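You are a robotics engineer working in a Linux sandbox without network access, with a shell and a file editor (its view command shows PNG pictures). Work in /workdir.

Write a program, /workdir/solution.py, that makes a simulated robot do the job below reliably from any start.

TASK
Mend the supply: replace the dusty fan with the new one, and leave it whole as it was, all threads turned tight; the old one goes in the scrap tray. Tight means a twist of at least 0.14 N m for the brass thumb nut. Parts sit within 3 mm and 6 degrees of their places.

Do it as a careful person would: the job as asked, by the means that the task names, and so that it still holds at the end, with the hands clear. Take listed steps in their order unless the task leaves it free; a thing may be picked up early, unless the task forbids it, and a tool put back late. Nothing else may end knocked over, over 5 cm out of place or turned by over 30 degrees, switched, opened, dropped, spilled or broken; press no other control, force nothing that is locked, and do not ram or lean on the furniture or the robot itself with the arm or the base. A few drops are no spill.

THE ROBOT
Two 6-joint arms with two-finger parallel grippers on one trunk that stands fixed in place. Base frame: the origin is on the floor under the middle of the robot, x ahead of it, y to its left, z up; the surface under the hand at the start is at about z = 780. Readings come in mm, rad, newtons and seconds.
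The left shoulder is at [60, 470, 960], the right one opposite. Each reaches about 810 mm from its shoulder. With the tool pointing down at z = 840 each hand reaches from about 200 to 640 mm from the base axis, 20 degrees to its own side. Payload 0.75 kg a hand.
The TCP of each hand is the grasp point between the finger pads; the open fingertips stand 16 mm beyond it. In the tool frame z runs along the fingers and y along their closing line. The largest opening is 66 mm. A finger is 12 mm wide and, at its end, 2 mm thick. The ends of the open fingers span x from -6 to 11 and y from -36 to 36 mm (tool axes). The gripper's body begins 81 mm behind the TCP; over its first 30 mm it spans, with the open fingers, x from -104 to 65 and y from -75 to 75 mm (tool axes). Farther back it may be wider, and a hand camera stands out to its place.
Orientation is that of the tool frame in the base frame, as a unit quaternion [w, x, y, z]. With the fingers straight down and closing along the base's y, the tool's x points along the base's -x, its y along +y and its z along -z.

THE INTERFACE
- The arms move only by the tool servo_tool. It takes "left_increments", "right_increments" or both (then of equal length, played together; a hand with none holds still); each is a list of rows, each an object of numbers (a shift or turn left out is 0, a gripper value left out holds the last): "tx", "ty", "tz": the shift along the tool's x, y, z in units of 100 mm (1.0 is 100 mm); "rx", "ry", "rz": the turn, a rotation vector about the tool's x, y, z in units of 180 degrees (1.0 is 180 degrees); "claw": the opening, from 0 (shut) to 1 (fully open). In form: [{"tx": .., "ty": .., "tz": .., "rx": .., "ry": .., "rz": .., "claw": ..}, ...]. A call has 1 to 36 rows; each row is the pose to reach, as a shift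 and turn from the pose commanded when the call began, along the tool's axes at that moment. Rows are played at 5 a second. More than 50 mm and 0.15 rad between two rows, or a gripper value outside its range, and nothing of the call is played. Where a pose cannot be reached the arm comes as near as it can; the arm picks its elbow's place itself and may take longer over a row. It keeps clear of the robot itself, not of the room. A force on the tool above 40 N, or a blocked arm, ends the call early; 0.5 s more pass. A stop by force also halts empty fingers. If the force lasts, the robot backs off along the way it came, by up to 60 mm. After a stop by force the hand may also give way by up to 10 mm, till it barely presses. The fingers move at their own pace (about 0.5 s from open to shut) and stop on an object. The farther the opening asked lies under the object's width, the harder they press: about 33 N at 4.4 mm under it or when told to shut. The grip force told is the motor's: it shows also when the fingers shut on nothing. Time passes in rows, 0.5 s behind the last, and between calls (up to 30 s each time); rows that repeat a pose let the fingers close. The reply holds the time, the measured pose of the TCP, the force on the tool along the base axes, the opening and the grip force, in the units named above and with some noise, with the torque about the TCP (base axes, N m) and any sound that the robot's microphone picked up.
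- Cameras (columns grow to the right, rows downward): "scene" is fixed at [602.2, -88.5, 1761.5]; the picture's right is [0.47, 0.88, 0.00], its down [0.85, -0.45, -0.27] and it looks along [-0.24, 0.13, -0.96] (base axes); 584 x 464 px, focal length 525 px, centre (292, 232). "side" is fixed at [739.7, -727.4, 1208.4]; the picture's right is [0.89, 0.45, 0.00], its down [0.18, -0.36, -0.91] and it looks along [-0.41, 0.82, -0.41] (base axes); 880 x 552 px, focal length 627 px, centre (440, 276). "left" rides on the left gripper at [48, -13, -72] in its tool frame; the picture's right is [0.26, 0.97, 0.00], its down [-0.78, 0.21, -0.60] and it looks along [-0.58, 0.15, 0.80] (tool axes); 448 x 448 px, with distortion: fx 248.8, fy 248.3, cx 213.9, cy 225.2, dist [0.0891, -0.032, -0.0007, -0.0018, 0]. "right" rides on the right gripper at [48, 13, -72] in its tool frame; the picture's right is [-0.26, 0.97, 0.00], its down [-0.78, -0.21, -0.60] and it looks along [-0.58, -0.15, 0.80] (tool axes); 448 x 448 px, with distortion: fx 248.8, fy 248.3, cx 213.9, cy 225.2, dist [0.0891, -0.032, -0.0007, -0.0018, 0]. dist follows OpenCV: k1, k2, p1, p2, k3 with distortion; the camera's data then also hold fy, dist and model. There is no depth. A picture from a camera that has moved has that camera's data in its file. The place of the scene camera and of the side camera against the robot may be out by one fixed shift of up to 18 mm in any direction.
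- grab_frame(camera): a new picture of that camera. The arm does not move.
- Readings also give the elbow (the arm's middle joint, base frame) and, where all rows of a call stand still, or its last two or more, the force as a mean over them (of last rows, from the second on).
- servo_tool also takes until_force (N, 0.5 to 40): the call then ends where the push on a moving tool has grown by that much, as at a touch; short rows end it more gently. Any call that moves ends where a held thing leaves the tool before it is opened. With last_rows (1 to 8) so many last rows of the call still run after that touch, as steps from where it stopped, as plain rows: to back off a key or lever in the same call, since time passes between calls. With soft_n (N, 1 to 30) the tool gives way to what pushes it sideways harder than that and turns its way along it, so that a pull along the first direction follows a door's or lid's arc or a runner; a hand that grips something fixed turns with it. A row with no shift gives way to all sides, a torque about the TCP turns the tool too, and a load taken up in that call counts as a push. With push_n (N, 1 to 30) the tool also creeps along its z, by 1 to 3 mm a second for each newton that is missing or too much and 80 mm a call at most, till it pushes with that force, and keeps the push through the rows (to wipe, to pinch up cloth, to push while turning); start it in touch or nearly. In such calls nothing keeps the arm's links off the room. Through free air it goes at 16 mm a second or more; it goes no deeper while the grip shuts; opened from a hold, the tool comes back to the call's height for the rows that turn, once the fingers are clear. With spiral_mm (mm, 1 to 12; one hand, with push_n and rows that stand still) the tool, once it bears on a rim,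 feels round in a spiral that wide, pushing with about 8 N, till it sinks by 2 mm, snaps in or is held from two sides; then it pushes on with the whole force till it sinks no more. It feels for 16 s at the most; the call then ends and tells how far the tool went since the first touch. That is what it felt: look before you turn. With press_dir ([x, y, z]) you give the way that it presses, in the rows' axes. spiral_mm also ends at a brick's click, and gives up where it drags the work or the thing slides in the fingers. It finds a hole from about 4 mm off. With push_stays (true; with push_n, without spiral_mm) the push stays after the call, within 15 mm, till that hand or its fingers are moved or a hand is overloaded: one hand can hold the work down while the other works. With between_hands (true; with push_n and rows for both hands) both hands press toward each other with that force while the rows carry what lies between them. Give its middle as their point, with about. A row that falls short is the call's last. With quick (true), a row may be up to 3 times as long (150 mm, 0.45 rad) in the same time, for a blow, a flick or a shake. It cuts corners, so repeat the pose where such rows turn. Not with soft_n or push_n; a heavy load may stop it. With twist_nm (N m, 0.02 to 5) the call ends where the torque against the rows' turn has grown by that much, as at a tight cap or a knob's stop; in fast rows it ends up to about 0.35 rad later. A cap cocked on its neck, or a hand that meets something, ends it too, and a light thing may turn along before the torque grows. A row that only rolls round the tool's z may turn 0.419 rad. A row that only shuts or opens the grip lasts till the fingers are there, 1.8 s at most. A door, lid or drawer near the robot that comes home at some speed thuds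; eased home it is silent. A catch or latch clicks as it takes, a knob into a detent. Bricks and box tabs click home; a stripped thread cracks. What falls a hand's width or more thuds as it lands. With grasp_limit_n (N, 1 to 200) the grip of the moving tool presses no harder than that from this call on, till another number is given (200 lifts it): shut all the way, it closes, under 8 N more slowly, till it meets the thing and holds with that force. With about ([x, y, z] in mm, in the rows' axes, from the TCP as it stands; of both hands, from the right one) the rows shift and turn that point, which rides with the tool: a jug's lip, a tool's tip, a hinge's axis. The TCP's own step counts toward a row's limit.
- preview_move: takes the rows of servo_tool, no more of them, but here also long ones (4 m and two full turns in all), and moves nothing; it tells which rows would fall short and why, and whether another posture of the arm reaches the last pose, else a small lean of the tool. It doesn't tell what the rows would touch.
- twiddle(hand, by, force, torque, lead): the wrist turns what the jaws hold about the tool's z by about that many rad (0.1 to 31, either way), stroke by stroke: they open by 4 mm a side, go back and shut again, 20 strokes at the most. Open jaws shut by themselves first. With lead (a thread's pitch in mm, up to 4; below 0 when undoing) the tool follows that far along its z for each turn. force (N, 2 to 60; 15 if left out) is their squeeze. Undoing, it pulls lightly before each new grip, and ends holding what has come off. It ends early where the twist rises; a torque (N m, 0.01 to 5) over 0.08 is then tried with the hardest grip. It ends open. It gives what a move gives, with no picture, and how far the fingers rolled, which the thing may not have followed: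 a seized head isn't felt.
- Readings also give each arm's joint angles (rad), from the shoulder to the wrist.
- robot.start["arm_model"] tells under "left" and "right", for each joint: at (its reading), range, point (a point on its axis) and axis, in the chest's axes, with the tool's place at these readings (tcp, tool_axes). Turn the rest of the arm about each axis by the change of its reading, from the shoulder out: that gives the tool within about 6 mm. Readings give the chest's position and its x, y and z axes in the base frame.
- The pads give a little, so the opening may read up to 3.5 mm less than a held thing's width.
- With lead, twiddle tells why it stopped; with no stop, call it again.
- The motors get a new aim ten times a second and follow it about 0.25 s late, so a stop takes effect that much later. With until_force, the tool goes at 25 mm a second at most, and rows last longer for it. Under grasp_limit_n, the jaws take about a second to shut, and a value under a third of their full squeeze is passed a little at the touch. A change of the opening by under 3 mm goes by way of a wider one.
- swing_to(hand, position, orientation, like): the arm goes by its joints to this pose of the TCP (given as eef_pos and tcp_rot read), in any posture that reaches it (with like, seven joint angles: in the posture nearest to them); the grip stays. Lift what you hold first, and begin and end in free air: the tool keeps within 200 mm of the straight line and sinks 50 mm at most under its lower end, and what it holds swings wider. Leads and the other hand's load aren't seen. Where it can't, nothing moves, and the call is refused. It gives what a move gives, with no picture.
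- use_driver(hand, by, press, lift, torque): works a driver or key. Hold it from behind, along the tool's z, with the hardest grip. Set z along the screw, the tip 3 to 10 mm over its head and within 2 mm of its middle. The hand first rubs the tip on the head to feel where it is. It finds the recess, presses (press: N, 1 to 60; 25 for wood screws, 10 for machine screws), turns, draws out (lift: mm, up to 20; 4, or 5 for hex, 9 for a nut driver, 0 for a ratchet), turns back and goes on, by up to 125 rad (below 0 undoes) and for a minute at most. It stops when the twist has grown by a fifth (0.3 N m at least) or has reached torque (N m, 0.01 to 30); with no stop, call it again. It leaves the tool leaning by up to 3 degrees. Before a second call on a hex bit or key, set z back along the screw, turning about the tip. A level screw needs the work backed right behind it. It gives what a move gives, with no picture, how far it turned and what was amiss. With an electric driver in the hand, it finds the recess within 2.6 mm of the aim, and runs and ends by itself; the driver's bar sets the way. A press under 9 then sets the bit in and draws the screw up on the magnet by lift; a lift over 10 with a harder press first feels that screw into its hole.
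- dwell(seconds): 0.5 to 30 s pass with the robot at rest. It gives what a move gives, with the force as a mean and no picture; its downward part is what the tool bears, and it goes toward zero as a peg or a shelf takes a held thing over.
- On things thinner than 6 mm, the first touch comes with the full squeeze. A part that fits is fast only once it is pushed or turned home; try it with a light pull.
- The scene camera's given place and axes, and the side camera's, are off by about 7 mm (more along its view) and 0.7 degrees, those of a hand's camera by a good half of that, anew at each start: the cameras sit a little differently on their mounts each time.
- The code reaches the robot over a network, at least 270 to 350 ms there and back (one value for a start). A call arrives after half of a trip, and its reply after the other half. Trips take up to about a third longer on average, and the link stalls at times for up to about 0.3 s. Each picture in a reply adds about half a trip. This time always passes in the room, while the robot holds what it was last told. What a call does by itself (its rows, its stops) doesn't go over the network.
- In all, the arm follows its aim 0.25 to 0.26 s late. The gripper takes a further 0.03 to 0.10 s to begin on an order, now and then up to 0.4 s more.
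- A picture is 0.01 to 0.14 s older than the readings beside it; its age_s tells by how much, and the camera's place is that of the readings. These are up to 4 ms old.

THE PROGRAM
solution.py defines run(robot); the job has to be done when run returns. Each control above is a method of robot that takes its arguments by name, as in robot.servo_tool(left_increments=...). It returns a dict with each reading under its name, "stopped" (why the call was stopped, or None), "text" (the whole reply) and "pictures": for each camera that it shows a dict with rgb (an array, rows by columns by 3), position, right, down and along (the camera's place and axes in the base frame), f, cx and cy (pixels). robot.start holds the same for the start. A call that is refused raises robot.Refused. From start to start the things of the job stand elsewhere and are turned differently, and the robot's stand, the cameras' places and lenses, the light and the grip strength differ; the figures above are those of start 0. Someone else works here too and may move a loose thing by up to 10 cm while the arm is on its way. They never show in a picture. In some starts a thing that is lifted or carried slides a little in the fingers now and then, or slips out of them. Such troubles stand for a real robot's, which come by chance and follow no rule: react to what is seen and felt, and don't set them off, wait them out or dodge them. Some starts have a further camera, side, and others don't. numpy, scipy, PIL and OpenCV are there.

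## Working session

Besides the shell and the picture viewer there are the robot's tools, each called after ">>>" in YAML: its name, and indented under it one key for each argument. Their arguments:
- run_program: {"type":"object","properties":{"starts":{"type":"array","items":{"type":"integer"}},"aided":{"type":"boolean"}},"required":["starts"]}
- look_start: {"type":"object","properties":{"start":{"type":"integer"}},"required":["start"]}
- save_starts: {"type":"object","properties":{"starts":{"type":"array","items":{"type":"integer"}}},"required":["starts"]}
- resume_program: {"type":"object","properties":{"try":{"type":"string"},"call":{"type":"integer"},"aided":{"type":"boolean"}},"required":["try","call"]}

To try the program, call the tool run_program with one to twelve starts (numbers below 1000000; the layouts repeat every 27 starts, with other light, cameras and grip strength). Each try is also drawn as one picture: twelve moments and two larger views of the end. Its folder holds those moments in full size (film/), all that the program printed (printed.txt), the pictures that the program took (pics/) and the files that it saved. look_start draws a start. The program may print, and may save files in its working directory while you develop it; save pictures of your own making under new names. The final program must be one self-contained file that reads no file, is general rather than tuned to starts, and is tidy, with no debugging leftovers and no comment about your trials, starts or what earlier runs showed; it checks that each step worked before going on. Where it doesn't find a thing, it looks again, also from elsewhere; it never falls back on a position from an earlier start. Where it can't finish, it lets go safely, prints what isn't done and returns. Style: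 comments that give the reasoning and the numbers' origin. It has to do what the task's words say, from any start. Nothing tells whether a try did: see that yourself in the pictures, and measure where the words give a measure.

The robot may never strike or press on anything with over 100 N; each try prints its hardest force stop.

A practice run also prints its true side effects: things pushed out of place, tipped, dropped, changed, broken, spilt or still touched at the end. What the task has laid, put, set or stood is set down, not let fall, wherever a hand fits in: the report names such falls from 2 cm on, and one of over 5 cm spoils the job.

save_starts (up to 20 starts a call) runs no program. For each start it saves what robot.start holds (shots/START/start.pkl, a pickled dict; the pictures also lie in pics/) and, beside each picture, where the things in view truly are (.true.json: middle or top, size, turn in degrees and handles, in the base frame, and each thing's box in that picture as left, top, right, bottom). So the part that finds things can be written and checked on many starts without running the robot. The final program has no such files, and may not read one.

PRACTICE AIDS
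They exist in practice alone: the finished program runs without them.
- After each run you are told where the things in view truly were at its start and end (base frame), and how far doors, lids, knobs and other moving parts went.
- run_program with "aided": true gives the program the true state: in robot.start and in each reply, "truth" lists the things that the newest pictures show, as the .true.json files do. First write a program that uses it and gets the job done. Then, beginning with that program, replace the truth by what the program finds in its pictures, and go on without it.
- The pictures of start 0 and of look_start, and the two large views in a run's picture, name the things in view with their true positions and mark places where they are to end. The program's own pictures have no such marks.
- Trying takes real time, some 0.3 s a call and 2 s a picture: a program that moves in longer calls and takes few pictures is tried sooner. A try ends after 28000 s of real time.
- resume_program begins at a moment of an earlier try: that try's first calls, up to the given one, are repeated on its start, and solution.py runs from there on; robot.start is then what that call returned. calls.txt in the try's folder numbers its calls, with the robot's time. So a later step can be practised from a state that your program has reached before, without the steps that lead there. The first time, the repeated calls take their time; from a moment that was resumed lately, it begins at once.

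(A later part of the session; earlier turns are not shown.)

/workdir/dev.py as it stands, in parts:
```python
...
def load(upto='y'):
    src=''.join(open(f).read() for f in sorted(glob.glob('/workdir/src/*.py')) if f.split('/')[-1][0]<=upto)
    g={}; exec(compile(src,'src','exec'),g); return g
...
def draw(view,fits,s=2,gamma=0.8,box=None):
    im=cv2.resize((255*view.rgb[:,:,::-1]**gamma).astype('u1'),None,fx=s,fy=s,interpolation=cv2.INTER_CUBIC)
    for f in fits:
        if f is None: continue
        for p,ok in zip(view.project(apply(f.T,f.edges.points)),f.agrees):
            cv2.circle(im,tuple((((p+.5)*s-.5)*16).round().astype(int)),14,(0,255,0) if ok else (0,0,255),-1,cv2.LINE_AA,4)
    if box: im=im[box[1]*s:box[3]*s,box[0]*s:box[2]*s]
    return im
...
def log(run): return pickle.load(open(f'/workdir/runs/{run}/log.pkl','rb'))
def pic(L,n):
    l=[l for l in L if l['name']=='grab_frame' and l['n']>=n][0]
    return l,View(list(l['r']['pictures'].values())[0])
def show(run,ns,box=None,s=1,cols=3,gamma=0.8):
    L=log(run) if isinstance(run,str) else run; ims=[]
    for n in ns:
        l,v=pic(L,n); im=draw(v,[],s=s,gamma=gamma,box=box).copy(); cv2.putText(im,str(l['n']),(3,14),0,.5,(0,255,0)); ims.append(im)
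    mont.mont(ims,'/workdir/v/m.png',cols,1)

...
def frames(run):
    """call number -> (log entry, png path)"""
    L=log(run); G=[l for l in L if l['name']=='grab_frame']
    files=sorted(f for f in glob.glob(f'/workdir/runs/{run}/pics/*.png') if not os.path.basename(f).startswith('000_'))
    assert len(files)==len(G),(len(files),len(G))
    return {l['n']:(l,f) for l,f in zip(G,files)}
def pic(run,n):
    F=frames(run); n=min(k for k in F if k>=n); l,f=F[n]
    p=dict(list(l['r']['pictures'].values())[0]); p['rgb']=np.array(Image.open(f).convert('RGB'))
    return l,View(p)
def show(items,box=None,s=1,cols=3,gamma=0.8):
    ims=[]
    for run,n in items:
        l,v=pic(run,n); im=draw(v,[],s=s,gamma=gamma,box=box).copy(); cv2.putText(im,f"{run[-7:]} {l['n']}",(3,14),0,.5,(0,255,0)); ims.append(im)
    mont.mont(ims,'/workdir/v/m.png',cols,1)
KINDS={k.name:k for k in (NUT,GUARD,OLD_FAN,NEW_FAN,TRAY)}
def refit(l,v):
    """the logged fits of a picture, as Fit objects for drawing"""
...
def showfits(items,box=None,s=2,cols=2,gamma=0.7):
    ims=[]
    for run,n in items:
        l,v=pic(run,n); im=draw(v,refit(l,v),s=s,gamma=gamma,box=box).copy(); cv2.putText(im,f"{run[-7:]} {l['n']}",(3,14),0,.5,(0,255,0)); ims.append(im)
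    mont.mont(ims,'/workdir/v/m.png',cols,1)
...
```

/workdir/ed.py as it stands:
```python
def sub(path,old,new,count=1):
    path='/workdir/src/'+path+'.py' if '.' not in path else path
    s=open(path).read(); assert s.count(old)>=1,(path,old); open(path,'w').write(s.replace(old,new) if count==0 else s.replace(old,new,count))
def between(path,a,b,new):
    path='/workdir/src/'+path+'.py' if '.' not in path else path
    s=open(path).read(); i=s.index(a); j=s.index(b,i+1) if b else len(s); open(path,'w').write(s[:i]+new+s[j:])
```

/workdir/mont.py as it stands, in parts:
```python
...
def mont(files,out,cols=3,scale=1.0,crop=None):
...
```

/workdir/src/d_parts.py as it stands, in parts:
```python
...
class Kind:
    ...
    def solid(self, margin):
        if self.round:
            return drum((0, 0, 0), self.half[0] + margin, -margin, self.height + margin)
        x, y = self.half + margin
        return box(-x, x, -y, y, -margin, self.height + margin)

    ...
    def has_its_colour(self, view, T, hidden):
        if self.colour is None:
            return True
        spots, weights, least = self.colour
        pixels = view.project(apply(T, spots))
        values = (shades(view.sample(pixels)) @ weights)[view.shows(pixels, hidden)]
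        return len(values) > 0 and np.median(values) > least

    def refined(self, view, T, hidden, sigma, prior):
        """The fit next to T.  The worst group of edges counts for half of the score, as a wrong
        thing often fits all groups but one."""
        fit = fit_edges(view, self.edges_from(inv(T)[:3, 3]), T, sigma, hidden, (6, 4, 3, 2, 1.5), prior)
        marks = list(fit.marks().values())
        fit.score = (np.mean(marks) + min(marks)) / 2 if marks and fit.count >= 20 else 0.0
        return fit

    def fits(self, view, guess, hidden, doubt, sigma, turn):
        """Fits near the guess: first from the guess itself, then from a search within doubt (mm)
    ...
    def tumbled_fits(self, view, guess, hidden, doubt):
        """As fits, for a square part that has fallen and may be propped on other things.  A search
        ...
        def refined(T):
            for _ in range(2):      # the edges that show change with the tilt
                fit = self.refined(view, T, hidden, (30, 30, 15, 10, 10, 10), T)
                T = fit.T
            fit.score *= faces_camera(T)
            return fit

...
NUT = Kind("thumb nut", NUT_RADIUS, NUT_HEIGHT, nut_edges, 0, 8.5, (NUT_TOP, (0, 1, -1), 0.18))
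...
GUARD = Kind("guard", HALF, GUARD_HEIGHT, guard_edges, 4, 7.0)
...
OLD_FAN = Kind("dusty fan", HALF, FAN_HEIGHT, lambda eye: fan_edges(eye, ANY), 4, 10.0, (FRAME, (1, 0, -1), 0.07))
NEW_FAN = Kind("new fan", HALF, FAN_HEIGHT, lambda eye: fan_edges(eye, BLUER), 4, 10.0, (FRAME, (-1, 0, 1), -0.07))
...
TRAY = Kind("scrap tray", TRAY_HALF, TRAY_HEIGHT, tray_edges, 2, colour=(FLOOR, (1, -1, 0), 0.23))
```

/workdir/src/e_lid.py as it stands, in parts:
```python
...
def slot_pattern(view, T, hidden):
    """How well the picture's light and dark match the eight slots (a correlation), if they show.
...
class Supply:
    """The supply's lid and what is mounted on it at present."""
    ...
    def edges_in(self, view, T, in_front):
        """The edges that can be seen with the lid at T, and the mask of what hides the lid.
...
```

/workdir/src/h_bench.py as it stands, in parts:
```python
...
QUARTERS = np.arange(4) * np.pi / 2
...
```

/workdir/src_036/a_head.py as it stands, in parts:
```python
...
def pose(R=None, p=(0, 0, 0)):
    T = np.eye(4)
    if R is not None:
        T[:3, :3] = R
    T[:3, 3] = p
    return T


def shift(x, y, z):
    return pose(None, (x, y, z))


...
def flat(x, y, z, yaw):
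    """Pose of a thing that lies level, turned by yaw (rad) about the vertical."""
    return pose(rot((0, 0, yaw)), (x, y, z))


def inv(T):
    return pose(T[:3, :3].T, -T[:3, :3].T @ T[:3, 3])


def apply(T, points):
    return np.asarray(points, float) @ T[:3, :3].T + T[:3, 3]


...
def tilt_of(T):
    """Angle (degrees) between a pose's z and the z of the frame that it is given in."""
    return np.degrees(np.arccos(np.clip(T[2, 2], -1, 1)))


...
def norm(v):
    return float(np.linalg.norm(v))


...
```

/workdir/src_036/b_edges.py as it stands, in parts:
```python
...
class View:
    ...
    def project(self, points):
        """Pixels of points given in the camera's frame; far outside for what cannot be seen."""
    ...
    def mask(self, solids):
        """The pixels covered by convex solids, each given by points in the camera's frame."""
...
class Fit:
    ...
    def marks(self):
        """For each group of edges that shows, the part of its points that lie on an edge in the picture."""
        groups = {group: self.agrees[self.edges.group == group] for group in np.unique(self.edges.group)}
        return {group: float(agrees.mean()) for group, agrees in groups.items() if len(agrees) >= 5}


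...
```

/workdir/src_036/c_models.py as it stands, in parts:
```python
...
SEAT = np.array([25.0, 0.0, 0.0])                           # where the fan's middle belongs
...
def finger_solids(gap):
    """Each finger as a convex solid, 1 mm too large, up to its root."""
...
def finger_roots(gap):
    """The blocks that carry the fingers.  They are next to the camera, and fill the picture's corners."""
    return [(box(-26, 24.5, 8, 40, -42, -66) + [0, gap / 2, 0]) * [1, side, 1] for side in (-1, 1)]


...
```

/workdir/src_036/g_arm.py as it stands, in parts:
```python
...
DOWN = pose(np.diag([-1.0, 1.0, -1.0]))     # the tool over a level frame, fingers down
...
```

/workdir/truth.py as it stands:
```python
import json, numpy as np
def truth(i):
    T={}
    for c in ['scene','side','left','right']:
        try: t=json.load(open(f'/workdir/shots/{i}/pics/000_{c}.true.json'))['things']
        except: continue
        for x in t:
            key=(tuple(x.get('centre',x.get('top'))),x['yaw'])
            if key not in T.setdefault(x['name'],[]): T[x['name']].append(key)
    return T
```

```bash
cd /workdir && cat > t106.py <<'E'
from dev import *
run='036_start188'; L=log(run); ims=[]
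for n in (302,305,317):
    l,v=pic(run,n); mount=[f['mount'] for k in L for f in k.get('fits',[]) if k['kw']['camera']==l['kw']['camera']][-1]
    hidden=v.mask([apply(mount,s) for s in finger_solids(66)+finger_roots(66)])
    r=[k for k in L if k['n']<n and k['name']!='grab_frame'][-1]['r']; w,x,y,z=r['left_tcp_rot']
    cam=pose(Rotation.from_quat([x,y,z,w]).as_matrix(),r['left_eef_pos'])@inv(mount)
    F=list(GUARD.fits(v,inv(cam)@flat(594,333,780,np.radians(-111)),hidden,45,(30,30,6,2,2,10),15))
    for f in F[:3]: print(n,round(f.score,2),{str(k):round(m,2) for k,m in f.marks().items()},(cam@f.T)[:3,3].round(),round(tilt_of(cam@f.T),1))
    f=max(F,key=lambda f:f.score); u=v.project(f.T[:3,3]).astype(int); ims.append(draw(v,[f],s=4,box=(u[0]-60,max(u[1]-60,0),u[0]+60,max(u[1]-60,0)+120)))
mont.mont(ims,'v/m.png',3,1)
E
python3 t106.py; grep -n "part guard" runs/036_start188/trace.txt | cut -c1-150
```

```text
302 0.62 {'grille': 0.74, 'holes': 0.84, 'outline': 0.53} [594. 329. 778.] 1.0
302 0.66 {'grille': 0.79, 'holes': 0.83, 'outline': 0.58} [594. 329. 778.] 0.7
302 0.65 {'grille': 0.8, 'holes': 0.84, 'outline': 0.57} [593. 329. 779.] 0.7
305 0.67 {'grille': 0.62, 'holes': 0.82, 'outline': 0.71} [595. 328. 775.] 1.5
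305 0.68 {'grille': 0.62, 'holes': 0.88, 'outline': 0.71} [594. 328. 778.] 0.2
305 0.67 {'grille': 0.62, 'holes': 0.85, 'outline': 0.71} [594. 328. 777.] 0.1
317 0.72 {'grille': 0.94, 'holes': 0.95, 'outline': 0.61} [593. 331. 780.] 1.4
317 0.85 {'grille': 0.93, 'holes': 0.95, 'outline': 0.8} [593. 331. 781.] 1.5
317 0.78 {'grille': 0.93, 'holes': 0.95, 'outline': 0.7} [593. 331. 780.] 1.4
213: 172  336.5      part guard 0.89 at [593.  333.1 780. ] -110 tilt 0 tcp [ 1.3 -2.  53.1] err [0.4 1.5 0.4] []
417: 313  593.7          part guard 0.87 at [591.1 336.6 780. ] -111 tilt 0 tcp [ 27.  -63.2 165.2] err [-2.9  2.2  0.9] []
420: 317  602.7        part guard 0.82 at [594.5 333.5 780. ] -111 tilt 0 tcp [-3.1 -4.6 84.6] err [-0.5  2.2 -0.6] []
423: 319  606.0          part guard 0.94 at [593.2 333.3 780. ] -110 tilt 0 tcp [ 1.3  2.6 42.7] err [0.  1.7 0.3] []
426: 321  608.9          part guard 0.97 at [593.  333.5 780. ] -110 tilt 0 tcp [ 0.4 -1.1 19.7] err [0.1 1.7 0.7] []
428: 323  611.4          part guard 0.93 at [593.  333.5 780. ] -110 tilt 0 tcp [-0.8  3.2 19.6] err [-0.2  1.6  0.8] []
430: 325  613.7          part guard 0.93 at [592.8 333.5 780. ] -110 tilt 0 tcp [ 2.1  2.  19.1] err [0.3 1.5 0.8] []
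432: 327  616.0          part guard 0.90 at [592.8 333.7 780. ] -110 tilt 0 tcp [ 0.7  1.4 17.3] err [0.  1.6 0.9] []
```

View /workdir/v/m.png

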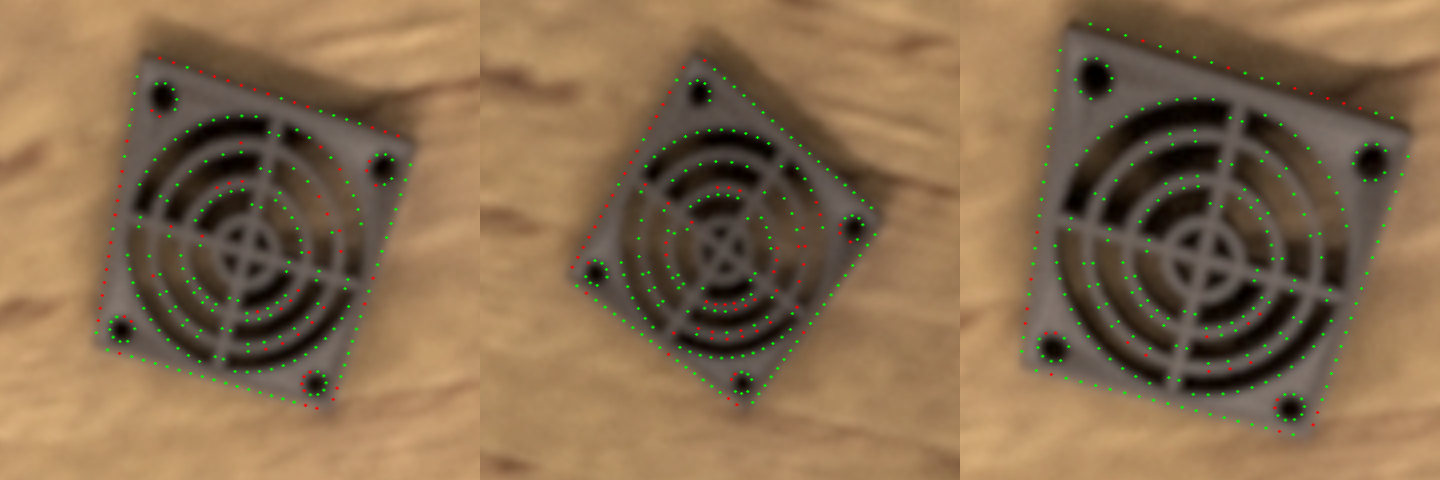

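```bash
cd /workdir && cat > t107.py <<'E'
from dev import *
from multiprocessing import Pool
rng=np.random.default_rng(1); jobs=[]
for d in sorted(glob.glob('runs/036_*')):
    run=d[5:]; F=frames(run); ns=[n for n,(l,f) in F.items() if l['kw']['camera']!='scene' and l.get('fits')]
    far=[n for n in ns if F[n][0]['fits'][0]['kind']!='lid']
    jobs+=[(run,int(n)) for n in list(rng.choice(far,7,replace=False))+list(rng.choice(ns,2))]
def work(j):
    run,n=j; l,v=pic(run,n); f0=l['fits'][0]; cam=v.given; out=[]
    hidden=v.mask([apply(f0['mount'],s) for s in finger_solids(f0['gap'])+finger_roots(f0['gap'])])
    p=(cam@f0['T'])[:3,3]
    for kind in (GUARD,NEW_FAN):
        G=inv(cam)@flat(p[0]+15,p[1]-20,780 if f0['kind']!='lid' else 830,0)
        fits=list(kind.fits(v,G,hidden,100,(30,30,6,2,2,10),45))+(list(kind.tumbled_fits(v,G,hidden,100)) if kind is GUARD else [])
        fits=[f for f in fits if kind.has_its_colour(v,f.T,hidden)]
        if fits:
            f=max(fits,key=lambda f:f.score); u=v.project(f.T[:3,3]); im=draw(v,[f],s=2); r=int(2*45*250/norm(f.T[:3,3]))
            im=cv2.resize(cv2.getRectSubPix(im,(2*r,2*r),tuple(map(float,2*u))),(160,160),interpolation=cv2.INTER_AREA)
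            cv2.putText(im,f"{kind.name[:3]} {f.score:.2f}",(2,14),0,.5,(0,255,255)); out.append((kind.name,f.score,im))
    return out
with Pool(2) as P: R=sum(P.map(work,jobs),[])
for k in ('guard','new fan'): print(k,np.histogram([r[1] for r in R if r[0]==k],np.arange(0,1.01,.1))[0])
S=sorted([r for r in R if .47<r[1]<.76],key=lambda r:(r[0],-r[1])); print(len(S))
mont.mont([r[2] for r in S[:45]],'v/m.png',9,1)
E
OMP_NUM_THREADS=1 timeout 570 python3 t107.py
```

```text
guard [ 0  1 10 57 19  0  2  3  4 12]
new fan [ 2  0  2  1  0  0  0  0  1 22]
8
```

View /workdir/v/m.png

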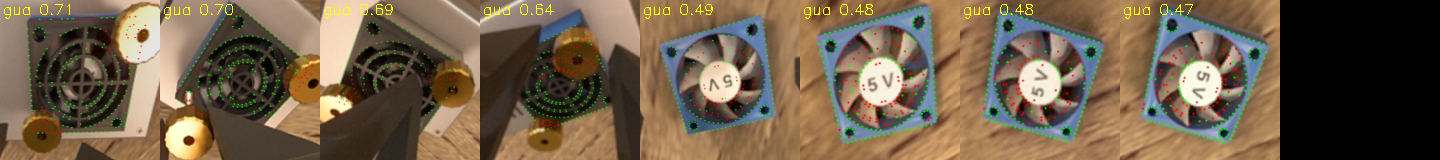

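```bash
cd /workdir && python3 - <<'E'
from ed import sub
sub('i_hands','''        # The dust has nearly the wood's colour, so half of the old fan's outline may not show.
        best, least = None, 0.6 if part.kind is OLD_FAN else 0.72
''','''        # Blur, or dust of the wood's colour, can cost guard and fans a third of their score; on a wrong
        # thing they reach 0.5 at most.  A nut and the tray have few edges, and need more.
        best, least = None, 0.72 if part.kind in (NUT, TRAY) else 0.6
''')
E
grep -E " lid 0\.(7|8[0-2])" runs/036_start185/trace.txt | cut -c1-140| sed 's/   */ /g'; grep -E " held 0\.(6|7)" runs/036_start188/trace.txt | cut -c1-140| sed 's/   */ /g'; awk '/put_on_nut/{p=1} p' runs/036_start190/trace.txt | awk '/thread_on/{q++} q==1' | grep -B1 -A2 -E "tap" | grep -E "on lid|tap" | cut -c1-100 | sed 's/   */ /g' | head -40
```

```text
 387 682.7 lid 0.81 tcp [46.5 18. 76.1] tilt 1.1 at [395. -18.] -157 err [1.6 3.5 1.1]
 389 686.8 lid 0.79 tcp [49.2 18. 61.3] tilt 0.7 at [398. -16.] -156 err [ 1.8 2.8 -0.3]
 391 690.7 lid 0.79 tcp [41.7 19.4 57.9] tilt 0.5 at [396. -17.] -156 err [1.8 3.2 0.4]
 393 694.6 lid 0.82 tcp [42.3 20.2 57.2] tilt 0.7 at [395. -18.] -157 err [1.6 3.6 1. ]
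 395 698.5 lid 0.74 tcp [42.7 20.4 57.3] tilt 0.7 at [395. -18.] -157 err [1.7 3.6 1. ]
 397 702.3 lid 0.82 tcp [47.8 20.2 57.3] tilt 0.2 at [398. -17.] -156 err [ 1.7 2.9 -0.1]
 399 706.0 lid 0.78 tcp [42. 18.7 60.8] tilt 0.3 at [396. -18.] -157 err [1.9 3.2 0.6]
 401 709.8 lid 0.81 tcp [45.9 20.9 56.4] tilt 1.8 at [396. -18.] -157 err [1.9 3.6 1. ]
 403 713.6 lid 0.78 tcp [45.4 20.8 57.4] tilt 1.8 at [396. -18.] -157 err [2.1 3.6 1.1]
 405 717.4 lid 0.81 tcp [45. 20.7 57.7] tilt 1.7 at [396. -18.] -157 err [2.1 3.6 1. ]
 407 721.3 lid 0.77 tcp [43.6 20. 56.4] tilt 1.4 at [396. -18.] -157 err [1.9 3.7 1. ]
 409 724.9 lid 0.81 tcp [45. 20.6 56.9] tilt 1.7 at [395. -18.] -157 err [2.1 3.7 1. ]
 419 745.0 lid 0.81 tcp [45.9 19.6 57.1] tilt 0.1 at [397. -17.] -156 err [1.4 3.1 0.2]
 421 749.1 lid 0.80 tcp [47.5 20.3 58.1] tilt 1.4 at [399. -15.] -156 err [ 1.3 2.6 -0.9]
 425 756.9 lid 0.81 tcp [44.9 21.2 57.4] tilt 1.5 at [395. -18.] -157 err [2.3 3.5 1. ]
 427 761.0 lid 0.79 tcp [43.7 19.8 57.7] tilt 1.1 at [395. -18.] -157 err [1.6 3.6 1.1]
 429 765.3 lid 0.81 tcp [45.1 20.4 57.9] tilt 1.4 at [396. -18.] -157 err [1.8 3.6 1. ]
 562 1033.5 lid 0.82 tcp [47.7 21. 85.2] tilt 0.5 at [393. -20.] -156 err [1.3 4.5 1.4]
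 564 1038.2 lid 0.78 tcp [46. 21.6 73. ] tilt 0.5 at [393. -20.] -156 err [1.5 4. 1.2]
 83 150.3 held 0.77 45 [-0.5 -0.1 21.1] axis [-1. 0.] gap 18.5
 191 365.8 held 0.78 45 [ 1.1 0.1 20.7] axis [-0.1 -0. ] gap 48.8
 197 379.6 held 0.74 45 [ 1. 0.1 20.8] axis [-0. -0.1] gap 48.8
 339 637.3 held 0.79 45 [ 1.4 0.1 17. ] axis [0.5 0. ] gap 48.8
 453 840.4 held 0.69 45 [ 2.2 -0. 15.6] axis [-0.4 -0. ] gap 18.5
 424 701.7 tap 7.7 -> 2.7
 425 701.7 on lid [45.98 20.22 36.34] rot [ 0.2 -0.5] []
 426 704.0 tap 5.3 -> 1.5
 427 704.0 on lid [44.46 20.84 34.71] rot [ 0.4 -0.5] []
 428 706.1 tap -4.3 -> 0.7
 444 723.6 tap 5.5 -> 2.1
 445 723.6 on lid [45.57 19.45 34.44] rot [ 0.4 -0.6] []
 446 725.9 tap 4.5 -> -0.2
 447 725.9 on lid [45.67 18.57 34.61] rot [ 0.3 -0.6] []
 448 728.0 tap -4.4 -> -5.9
 458 738.9 tap 5.6 -> 1.8
 459 738.9 on lid [45.46 20.41 35.08] rot [ 0.9 -0.5] []
 460 741.0 tap 4.5 -> 0.6
 461 741.0 on lid [45.22 20.69 34.44] rot [ 0.7 -0.6] []
 462 743.2 tap -4.6 -> -2.6
 476 758.8 tap 6.2 -> 2.9
 477 758.8 on lid [45.38 18.1 34.44] rot [ 0.5 -0.5] []
 478 761.0 tap 4.5 -> 0.1
 479 761.0 on lid [45.34 18.07 34.37] rot [ 0.7 -0.7] []
 480 763.1 tap -4.6 -> -5.1
 488 771.9 tap 6.6 -> 3.5
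 489 771.9 on lid [46.05 20.82 34.34] rot [ 0.5 -0.5] []
 490 774.0 tap 4.5 -> 0.1
 491 774.0 on lid [45.83 20.88 34.27] rot [ 0.6 -0.5] []
 492 776.2 tap -4.7 -> -3.7
 504 789.2 tap 7.9 -> 8.2
```

```bash
cd /workdir && cat > t108.py <<'E'
from dev import *
showfits([('036_start185',395),('036_start185',397)],s=2,cols=2,box=(0,0,448,380))
for n in (395,397):
    l,v=pic('036_start185',n); f=refit(l,v)[0]; print({str(k):(round(m,2),int((f.edges.group==k).sum())) for k,m in f.marks().items()})
E
python3 t108.py
```

```text
{'marks': (0.38, 8), 'side': (0.66, 58), 'top': (0.98, 184)}
{'fan end': (1.0, 5), 'marks': (0.5, 8), 'side': (0.73, 55), 'top': (0.34, 213)}
```

View /workdir/v/m.png

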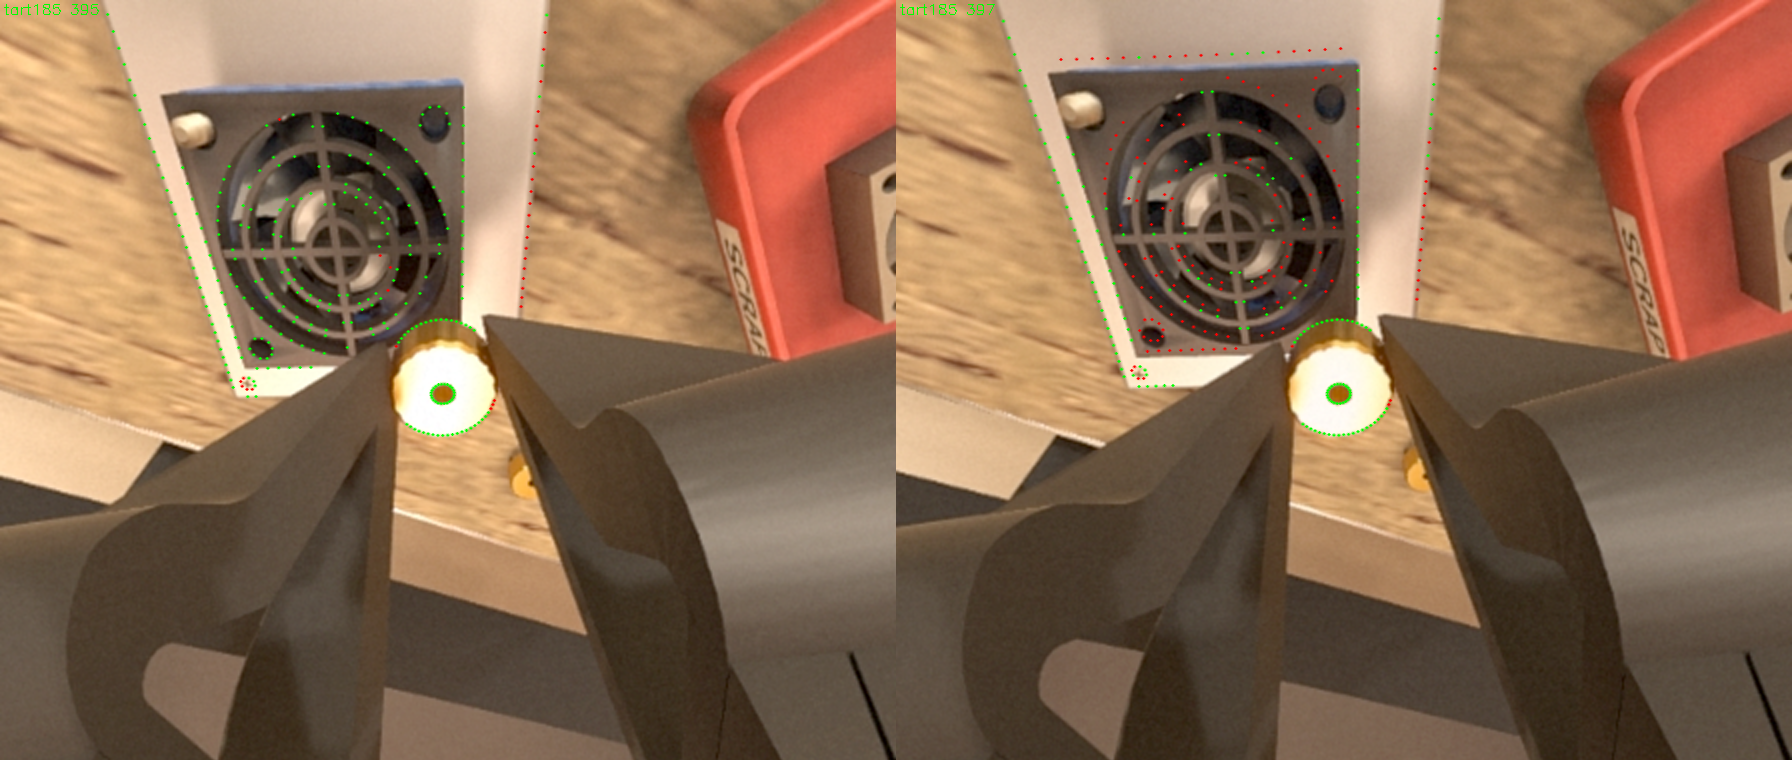

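```bash
cd /workdir && cat > t109.py <<'E'
from dev import *
from multiprocessing import Pool
rng=np.random.default_rng(2); jobs=[]
for d in sorted(glob.glob('runs/036_*')+glob.glob('runs/034_*')):
    run=d[5:]; F=frames(run); ns=[n for n,(l,f) in F.items() if l.get('fits') and l['fits'][0]['kind']=='lid']
    low=sorted(ns,key=lambda n:F[n][0]['fits'][0]['score'])[:8]
    jobs+=[(run,int(n)) for n in set(low+list(rng.choice(ns,22,replace=False)))]
def work(j):
    run,n=j; l,v=pic(run,n); f=l['fits'][0]; rng=np.random.default_rng(n)
    S=Supply(); S.place=np.eye(4); S.parts=[KINDS[p] for p in f['parts']]; S.nuts=f['nuts']
    front=[apply(f['mount'],s) for s in finger_solids(f['gap'])+finger_roots(f['gap'])]+([apply(f['mount']@f['hold'],KINDS[f['held']].solid(1.5))] if f['held'] else [])
    out=[]
    for d in [(0,0,0),(6,0,0),(-6,0,0),(3,0,0),(-3,0,0)]+[rng.normal(0,4,3) for _ in range(5)]:
        fit=S.refined(v,f['T']@shift(*d),front); hidden=S.edges_in(v,fit.T,front)[1]
        m={str(k):(x,int((fit.edges.group==k).sum())) for k,x in fit.marks().items()}; p=slot_pattern(v,fit.T,hidden)
        if p is not None: m['pattern']=(p,100)
        out.append(dict(T=fit.T,score=fit.score,marks=m,count=fit.count))
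    return dict(run=run,n=n,logged=f['T'],score=f['score'],fits=out)
with Pool(2) as P: R=P.map(work,jobs)
pickle.dump(R,open('lidfits.pkl','wb')); print(len(R))
E
OMP_NUM_THREADS=1 timeout 570 python3 t109.py; cat > t110.py <<'E'
from dev import *
R=pickle.load(open('lidfits.pkl','rb'))
def sc(f,w):
    if f['score']==0: return 0
    x,n=np.array(list(f['marks'].values())).T; return np.average(x,weights=w(n))
W={'flat':lambda n:n*0+1,'cap16':lambda n:np.minimum(n,16),'cap30':lambda n:np.minimum(n,30),'cap60':lambda n:np.minimum(n,60),'sqrt':lambda n:np.sqrt(n)}
for name,w in W.items():
    good=[];bad=[];beat=0
    for r in R:
        ref=max(r['fits'],key=lambda f:f['count'])
        off=lambda f:norm((inv(ref['T'])@f['T']@shift(*SEAT))[:2,3]-SEAT[:2])
        g=max(sc(f,w) for f in r['fits'] if off(f)<0.8); b=max([sc(f,w) for f in r['fits'] if off(f)>1.6],default=0)
        good.append(g); bad.append(b); beat+=b>g
    good,bad=np.sort(good),np.sort(bad)
    print(name,'good lowest',good[:8],'p5',np.percentile(good,5).round(2),'| bad highest',bad[-10:],'n>0.74',(bad>=.74).sum(),'beat',beat)
E
python3 t110.py
```

```text
686
flat good lowest [0.69 0.7  0.72 0.74 0.75 0.77 0.77 0.78] p5 0.85 | bad highest [0.86 0.86 0.87 0.87 0.89 0.91 0.92 0.92 0.93 0.95] n>0.74 115 beat 2
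cap16 good lowest [0.69 0.72 0.8  0.82 0.82 0.82 0.84 0.84] p5 0.87 | bad highest [0.86 0.86 0.87 0.87 0.87 0.91 0.92 0.92 0.93 0.94] n>0.74 121 beat 1
cap30 good lowest [0.69 0.72 0.85 0.86 0.86 0.86 0.87 0.87] p5 0.89 | bad highest [0.86 0.87 0.87 0.87 0.87 0.92 0.92 0.92 0.93 0.94] n>0.74 146 beat 1
cap60 good lowest [0.72 0.74 0.84 0.84 0.84 0.86 0.86 0.87] p5 0.91 | bad highest [0.88 0.89 0.9  0.91 0.91 0.92 0.92 0.93 0.93 0.94] n>0.74 177 beat 1
sqrt good lowest [0.72 0.74 0.85 0.87 0.87 0.87 0.88 0.88] p5 0.91 | bad highest [0.87 0.88 0.89 0.89 0.9  0.91 0.92 0.92 0.93 0.94] n>0.74 135 beat 1
```

```bash
cd /workdir && cat > t111.py <<'E'
from dev import *
R=pickle.load(open('lidfits.pkl','rb')); rows=[]
for r in R:
    ref=max(r['fits'],key=lambda f:f['count']); D=lambda T:(inv(ref['T'])@T@shift(*SEAT))[:3,3]-SEAT
    B=[f for f in r['fits'] if norm(D(f['T'])[:2])>1.6]
    if B:
        b=max(B,key=lambda f:f['score']); rows.append((b['score'],r['run'][-3:],r['n'],D(b['T']).round(1),round(ref['score'],2),round(norm(ref['T'][:3,3])),{k:(round(x,2),n) for k,(x,n) in b['marks'].items()}))
    if norm(D(r['logged'])[:2])>1.2: print('LOGGED OFF',r['run'],r['n'],D(r['logged']).round(1),round(r['score'],2),round(ref['score'],2))
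rows.sort(key=lambda r:-r[0])
for r in rows[:14]+rows[40:100:10]: print(round(r[0],2),*r[1:])
E
python3 t111.py | cut -c1-220
```

```text
LOGGED OFF 036_start179 246 [-5.  -0.4  5.2] 0.93 0.75
LOGGED OFF 036_start185 389 [-1.5 -0.2 -0.4] 0.79 0.78
LOGGED OFF 036_start185 421 [-2.2 -0.1 -0.3] 0.8 0.83
0.95 186 143 [-4.7 -0.3  5.7] 1.0 120 {'fan end': (1.0, 13), 'marks': (0.9, 20), 'side': (1.0, 36), 'slot': (0.99, 79), 'pattern': (0.85, 100)}
0.93 179 246 [-5.  -0.4  5.2] 0.75 116 {'fan end': (1.0, 16), 'marks': (0.91, 22), 'side': (0.73, 45), 'slot': (1.0, 82), 'pattern': (0.99, 100)}
0.92 191 265 [-4.3  1.1  5.5] 0.97 117 {'fan end': (1.0, 16), 'marks': (0.79, 14), 'side': (0.96, 46), 'slot': (1.0, 49), 'pattern': (0.86, 100)}
0.92 180 252 [-4.4 -1.5  5.5] 0.96 104 {'fan end': (1.0, 15), 'marks': (0.78, 18), 'side': (0.97, 35), 'slot': (0.98, 58), 'pattern': (0.86, 100)}
0.91 182 260 [-4.6 -0.7  5. ] 1.0 106 {'fan end': (1.0, 15), 'marks': (0.75, 20), 'side': (0.96, 28), 'slot': (1.0, 51), 'pattern': (0.86, 100)}
0.89 186 322 [-4.7 -0.2  6.4] 1.0 133 {'fan end': (1.0, 8), 'marks': (0.82, 22), 'side': (1.0, 40), 'slot': (0.87, 101), 'pattern': (0.74, 100)}
0.87 189 14 [-6.   0.1 -0.8] 0.97 152 {'marks': (1.0, 24), 'side': (1.0, 67), 'slot': (1.0, 96), 'top': (0.55, 89), 'pattern': (0.82, 100)}
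0.87 190 40 [-6.   0.  -0.8] 0.99 153 {'marks': (1.0, 22), 'side': (1.0, 66), 'slot': (1.0, 86), 'top': (0.52, 95), 'pattern': (0.83, 100)}
0.86 178 275 [-4.7  0.1  6.9] 0.96 140 {'fan end': (1.0, 9), 'marks': (0.67, 24), 'side': (1.0, 35), 'slot': (0.91, 112), 'pattern': (0.71, 100)}
0.86 181 309 [ 0. -2.  0.] 1.0 137 {'fan end': (1.0, 19), 'marks': (0.17, 24), 'side': (1.0, 44), 'slot': (1.0, 110), 'slot end': (1.0, 21), 'pattern': (0.98, 100)}
0.86 195 422 [2.5 1.4 5.3] 0.99 130 {'marks': (1.0, 15), 'side': (0.66, 67), 'slot': (1.0, 41), 'slot end': (1.0, 16), 'top': (0.49, 166), 'pattern': (0.99, 100)}
0.86 181 307 [-0.  -1.9  0. ] 0.99 142 {'fan end': (1.0, 20), 'marks': (0.15, 27), 'side': (1.0, 42), 'slot': (1.0, 118), 'slot end': (1.0, 25), 'pattern': (0.99, 100)}
0.85 189 34 [-6.   0.1 -0.5] 0.97 135 {'marks': (1.0, 24), 'side': (1.0, 60), 'slot': (1.0, 96), 'top': (0.47, 78), 'pattern': (0.79, 100)}
0.85 189 31 [-6.   0.1 -0.6] 0.97 135 {'marks': (1.0, 24), 'side': (1.0, 60), 'slot': (0.99, 93), 'top': (0.49, 76), 'pattern': (0.78, 100)}
0.8 195 379 [4.5 1.9 7.5] 0.96 141 {'marks': (0.81, 16), 'side': (0.6, 73), 'slot': (0.94, 17), 'slot end': (1.0, 12), 'top': (0.45, 177), 'pattern': (1.0, 100)}
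0.79 194 411 [-6.   0.  -0.3] 0.97 130 {'side': (1.0, 36), 'slot': (1.0, 5), 'top': (0.38, 194)}
0.78 190 615 [-6.  -0.  -0.5] 0.98 132 {'marks': (0.65, 23), 'side': (1.0, 74), 'slot': (1.0, 60), 'top': (0.46, 85), 'pattern': (0.79, 100)}
0.77 190 650 [-6.  -0.  -0.6] 0.94 130 {'marks': (0.7, 23), 'side': (0.99, 75), 'slot': (1.0, 68), 'top': (0.35, 109), 'pattern': (0.81, 100)}
0.76 185 110 [ 6.6 -0.1 -0.2] 0.95 127 {'side': (0.98, 58), 'top': (0.53, 166)}
0.75 189 353 [-6.   0.2  0.3] 0.99 128 {'side': (1.0, 36), 'slot': (0.94, 18), 'top': (0.38, 173), 'pattern': (0.69, 100)}
```

```bash
cd /workdir && cat > t110.py <<'E'
from dev import *
R=pickle.load(open('lidfits.pkl','rb'))
def make(cap,power,topw=1):
    def sc(f):
        if f['score']==0: return 0
        x=np.array([max(v[0],0)**power if k=='pattern' else v[0] for k,v in f['marks'].items()])
        w=np.array([min(v[1],cap)*(topw if k=='top' else 1) for k,v in f['marks'].items()])
        return np.average(x,weights=w)
    return sc
for cap,power,topw in ((1,1,1),(1,3,1),(20,1,1),(20,3,1),(30,3,1),(30,3,2),(20,3,2),(20,4,2),(30,4,2),(30,4,3)):
    sc=make(cap,power,topw); good=[];bad=[];beat=0
    for r in R:
        ref=max(r['fits'],key=lambda f:f['count'])['T'] if r['run']=='036_start185' else r['logged']
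        off=lambda f:norm((inv(ref)@f['T']@shift(*SEAT))[:2,3]-SEAT[:2])
        g=max([sc(f) for f in r['fits'] if off(f)<0.8]); b=max([sc(f) for f in r['fits'] if off(f)>1.6],default=0)
        good.append(g); bad.append(b); beat+=b>g
    good,bad=np.sort(good),np.sort(bad)
    print(cap,power,topw,'good',good[:5],'<.9:',(good<.9).sum(),'| bad',bad[-7:],'n>0.74',(bad>=.74).sum(),'beat',beat)
E
python3 t110.py
```

```text
1 1 1 good [0.7  0.72 0.74 0.77 0.77] <.9: 102 | bad [0.87 0.87 0.89 0.91 0.92 0.92 0.95] n>0.74 115 beat 1
1 3 1 good [0.67 0.7  0.74 0.77 0.77] <.9: 118 | bad [0.85 0.85 0.85 0.87 0.87 0.88 0.9 ] n>0.74 63 beat 1
20 1 1 good [0.72 0.83 0.83 0.83 0.84] <.9: 65 | bad [0.87 0.87 0.87 0.91 0.92 0.93 0.94] n>0.74 126 beat 0
20 3 1 good [0.67 0.81 0.83 0.83 0.83] <.9: 82 | bad [0.84 0.85 0.85 0.86 0.87 0.88 0.89] n>0.74 66 beat 0
30 3 1 good [0.67 0.85 0.85 0.85 0.86] <.9: 64 | bad [0.85 0.86 0.86 0.86 0.87 0.87 0.89] n>0.74 73 beat 0
30 3 2 good [0.71 0.79 0.79 0.81 0.82] <.9: 44 | bad [0.85 0.86 0.86 0.86 0.87 0.87 0.89] n>0.74 48 beat 0
20 3 2 good [0.71 0.77 0.79 0.8  0.8 ] <.9: 58 | bad [0.85 0.85 0.85 0.86 0.87 0.88 0.89] n>0.74 45 beat 0
20 4 2 good [0.7  0.76 0.79 0.8  0.8 ] <.9: 67 | bad [0.84 0.85 0.85 0.85 0.85 0.86 0.87] n>0.74 42 beat 0
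30 4 2 good [0.69 0.79 0.79 0.8  0.81] <.9: 59 | bad [0.85 0.85 0.85 0.85 0.86 0.86 0.86] n>0.74 43 beat 0
30 4 3 good [0.73 0.73 0.73 0.76 0.76] <.9: 37 | bad [0.85 0.85 0.85 0.85 0.86 0.86 0.86] n>0.74 40 beat 0
```

```bash
cd /workdir && python3 - <<'E'
from ed import sub
sub('e_lid','''        marks = dict(fit.marks(), **({} if pattern is None else {"pattern": pattern}))
        # The lid's lines are all alike, so it takes three kinds of them; the top part alone fixes a place.
        enough = len(marks) + ("top" in marks) >= 3 and fit.count >= 60
        fit.score = float(np.mean(list(marks.values()))) if enough else 0.0
''','''        # A few points fit by chance, so a group has its full say only from 30 on.  One slot off, the
        # pattern still correlates by 0.85; cubed, that tells.
        marks = [(mark, min(np.sum(fit.edges.group == group), 30)) for group, mark in fit.marks().items()]
        marks += [] if pattern is None else [(pattern ** 3, 30)]
        # The lid's lines are all alike, so it takes three kinds of them; the top part alone fixes a place.
        if len(marks) + ("top" in fit.marks()) >= 3 and fit.count >= 60:
            shares, weights = np.transpose(marks)
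            fit.score = float(np.average(shares, weights=weights))
''')
E
cat > t112.py <<'E'
from dev import *
from multiprocessing import Pool
R=pickle.load(open('lidfits.pkl','rb'))
for r in R:
    f=r['fits'][0]; m=f['marks']
    if 'pattern' in m and m['pattern'][0]<.9: print(r['run'],r['n'],round(r['score'],2),{k:(round(x,2),n) for k,(x,n) in m.items()})
rng=np.random.default_rng(3); jobs=[]
for d in sorted(glob.glob('runs/036_*')):
    run=d[5:]; F=frames(run); ns=[n for n,(l,f) in F.items() if l.get('fits') and l['fits'][0]['kind']!='lid']
    jobs+=[(run,int(n)) for n in rng.choice(ns,9,replace=False)]
def work(j):
    run,n=j; l,v=pic(run,n); f=l['fits'][0]; rng=np.random.default_rng(n)
    S=Supply(); S.place=np.eye(4); S.parts=[[],[NEW_FAN],[OLD_FAN,GUARD]][n%3]; S.nuts={}
    front=[apply(f['mount'],s) for s in finger_solids(f['gap'])+finger_roots(f['gap'])]
    guess=f['mount']@DOWN@flat(0,0,-rng.uniform(55,95),rng.choice(QUARTERS))@shift(-20,0,0)
    fit=S.fit(v,guess,front,45); return round(fit.score,2),run,n
with Pool(2) as P: S=sorted(P.map(work,jobs))
print(S[-6:])
E
OMP_NUM_THREADS=1 timeout 570 python3 t112.py | cut -c1-250
```

```text
034_start175 15 0.98 {'marks': (1.0, 28), 'side': (1.0, 60), 'slot': (1.0, 97), 'top': (1.0, 79), 'pattern': (0.89, 100)}
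034_start175 18 0.97 {'marks': (1.0, 28), 'side': (1.0, 58), 'slot': (1.0, 96), 'top': (0.99, 78), 'pattern': (0.88, 100)}
034_start175 32 0.98 {'fan end': (1.0, 5), 'marks': (1.0, 32), 'side': (1.0, 60), 'slot': (1.0, 100), 'top': (1.0, 76), 'pattern': (0.89, 100)}
034_start175 43 0.97 {'marks': (0.97, 38), 'side': (0.97, 78), 'slot': (1.0, 99), 'slot end': (1.0, 8), 'top': (1.0, 87), 'pattern': (0.9, 100)}
034_start176 90 0.96 {'fan end': (1.0, 5), 'marks': (0.89, 36), 'side': (1.0, 74), 'slot': (1.0, 106), 'slot end': (1.0, 15), 'top': (0.96, 102), 'pattern': (0.86, 100)}
034_start176 95 0.96 {'fan end': (1.0, 6), 'marks': (0.92, 36), 'side': (1.0, 75), 'slot': (1.0, 106), 'slot end': (1.0, 15), 'top': (0.95, 106), 'pattern': (0.87, 100)}
034_start176 356 0.97 {'fan end': (0.96, 27), 'marks': (1.0, 45), 'side': (1.0, 25), 'slot': (1.0, 128), 'slot end': (0.97, 29), 'top': (0.97, 151), 'pattern': (0.9, 100)}
034_start176 359 0.97 {'fan end': (0.96, 27), 'marks': (1.0, 44), 'side': (1.0, 20), 'slot': (1.0, 128), 'slot end': (1.0, 28), 'top': (0.96, 154), 'pattern': (0.9, 100)}
034_start176 362 0.98 {'fan end': (1.0, 27), 'marks': (1.0, 47), 'side': (1.0, 32), 'slot': (1.0, 128), 'slot end': (1.0, 29), 'top': (0.96, 150), 'pattern': (0.9, 100)}
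034_start176 109 0.96 {'fan end': (1.0, 5), 'marks': (0.92, 36), 'side': (1.0, 74), 'slot': (1.0, 105), 'slot end': (1.0, 14), 'top': (0.97, 107), 'pattern': (0.86, 100)}
034_start178 323 0.76 {'fan end': (1.0, 24), 'marks': (0.5, 44), 'side': (0.45, 106), 'slot': (0.84, 124), 'slot end': (0.5, 24), 'top': (0.97, 156), 'pattern': (0.76, 100)}
034_start186 423 0.95 {'marks': (0.95, 20), 'side': (1.0, 69), 'slot': (0.97, 63), 'top': (0.95, 55), 'pattern': (0.87, 100)}
034_start196 21 0.97 {'marks': (1.0, 12), 'side': (1.0, 57), 'slot': (1.0, 19), 'top': (0.98, 174), 'pattern': (0.88, 100)}
034_start196 23 0.97 {'marks': (1.0, 14), 'side': (1.0, 52), 'slot': (1.0, 22), 'top': (0.99, 173), 'pattern': (0.85, 100)}
034_start196 152 0.98 {'fan end': (1.0, 26), 'marks': (1.0, 46), 'side': (1.0, 83), 'slot': (0.99, 126), 'slot end': (1.0, 26), 'top': (0.98, 219), 'pattern': (0.85, 100)}
034_start196 186 0.98 {'fan end': (1.0, 26), 'marks': (1.0, 44), 'side': (1.0, 82), 'slot': (1.0, 128), 'slot end': (1.0, 27), 'top': (0.99, 225), 'pattern': (0.86, 100)}
034_start196 208 0.98 {'fan end': (1.0, 26), 'marks': (1.0, 44), 'side': (1.0, 80), 'slot': (1.0, 128), 'slot end': (1.0, 27), 'top': (0.99, 223), 'pattern': (0.86, 100)}
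034_start196 218 0.98 {'fan end': (1.0, 28), 'marks': (1.0, 48), 'side': (1.0, 82), 'slot': (1.0, 128), 'slot end': (1.0, 28), 'top': (0.99, 221), 'pattern': (0.85, 100)}
034_start196 228 0.98 {'fan end': (1.0, 27), 'marks': (1.0, 44), 'side': (1.0, 88), 'slot': (1.0, 128), 'slot end': (1.0, 28), 'top': (0.98, 221), 'pattern': (0.86, 100)}
034_start196 248 0.98 {'fan end': (1.0, 26), 'marks': (1.0, 44), 'side': (1.0, 81), 'slot': (1.0, 128), 'slot end': (1.0, 27), 'top': (0.99, 225), 'pattern': (0.85, 100)}
036_start177 174 0.89 {'fan end': (0.89, 19), 'marks': (0.88, 24), 'side': (0.98, 46), 'slot': (0.71, 38), 'top': (1.0, 144), 'pattern': (0.88, 100)}
036_start181 386 0.95 {'fan end': (1.0, 22), 'marks': (1.0, 32), 'side': (0.81, 37), 'slot': (1.0, 122), 'slot end': (1.0, 26), 'top': (0.96, 168), 'pattern': (0.9, 100)}
036_start181 71 0.96 {'fan end': (1.0, 18), 'marks': (0.95, 38), 'side': (1.0, 47), 'slot': (1.0, 123), 'slot end': (1.0, 23), 'top': (0.95, 108), 'pattern': (0.85, 100)}
036_start181 489 0.96 {'fan end': (1.0, 18), 'marks': (0.97, 34), 'side': (0.89, 37), 'slot': (1.0, 123), 'slot end': (1.0, 27), 'top': (0.94, 154), 'pattern': (0.9, 100)}
036_start181 383 0.94 {'fan end': (0.95, 22), 'marks': (1.0, 32), 'side': (0.78, 37), 'slot': (1.0, 118), 'slot end': (1.0, 27), 'top': (0.96, 172), 'pattern': (0.9, 100)}
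036_start184 529 0.96 {'fan end': (1.0, 10), 'marks': (0.95, 44), 'side': (1.0, 11), 'slot': (1.0, 128), 'slot end': (1.0, 30), 'top': (0.89, 130), 'pattern': (0.89, 100)}
036_start184 429 0.98 {'fan end': (1.0, 22), 'marks': (1.0, 43), 'side': (1.0, 10), 'slot': (1.0, 128), 'slot end': (1.0, 27), 'top': (0.94, 148), 'pattern': (0.89, 100)}
036_start184 434 0.97 {'fan end': (1.0, 22), 'marks': (0.95, 44), 'side': (1.0, 9), 'slot': (1.0, 128), 'slot end': (1.0, 28), 'top': (0.95, 153), 'pattern': (0.89, 100)}
036_start184 73 0.97 {'marks': (1.0, 34), 'side': (1.0, 69), 'slot': (1.0, 88), 'slot end': (1.0, 11), 'top': (0.97, 94), 'pattern': (0.83, 100)}
036_start189 22 0.97 {'marks': (1.0, 32), 'side': (0.97, 59), 'slot': (0.99, 107), 'top': (1.0, 88), 'pattern': (0.88, 100)}
036_start189 31 0.96 {'marks': (1.0, 34), 'side': (0.95, 60), 'slot': (1.0, 108), 'top': (1.0, 89), 'pattern': (0.88, 100)}
036_start189 34 0.97 {'marks': (0.97, 36), 'side': (1.0, 60), 'slot': (1.0, 112), 'top': (1.0, 91), 'pattern': (0.88, 100)}
036_start194 19 0.97 {'marks': (1.0, 11), 'side': (1.0, 51), 'slot': (1.0, 35), 'top': (0.96, 186), 'pattern': (0.89, 100)}
036_start195 269 0.98 {'fan end': (1.0, 16), 'marks': (1.0, 19), 'side': (1.0, 45), 'slot': (1.0, 63), 'pattern': (0.89, 100)}
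[(0.37, '036_start194', 177), (0.39, '036_start194', 192), (0.41, '036_start184', 200), (0.44, '036_start189', 136), (0.54, '036_start183', 278), (0.88, '036_start189', 242)]
```

```bash
cd /workdir && awk '$1>=318 && $1<=327' runs/034_start178/trace.txt | cut -c1-150 | sed 's/   */ /g'; cat > t108.py <<'E'
from dev import *
showfits([('034_start178',323),('036_start189',242)],s=1,cols=2)
E
python3 t108.py
```

```text
 318 574.8 xx put_away the guard slipped out of the left hand
 319 577.0 recover L guard [423.2 83.5 902.9]
 319 577.0 visit_supply L 66.0
 322 583.3 move l [428. 75. 922.] miss [-0.5 0.1 -0.3 0.1 0.1 -0.2] slack 37 lead [-40 -8]
 323 583.3 lid 0.76 tcp [11.9 0.1 91.4] tilt 1.5 at [439. 77.] -172 err [-0.7 -0.7 -0.2]
 323 583.3 sits False 0.25 [-2.31 -0.81 7.09 1.76 0.2 0.6 ]
 323 583.3 find L guard [423.2 83.5 930. ]
 324 589.4 move l [423. 84. 930.] miss [ 0.5 0.6 -0.5 -0.1 -0.1 0.1] slack 49 lead [-42 -9]
 325 589.4 xx see_part the guard is not to be seen
 327 595.4 move l [423. 84. 945.] miss [ 0. -0.3 2.9 -0.2 -0.3 0.1] slack 43 lead [-39 -7]
```

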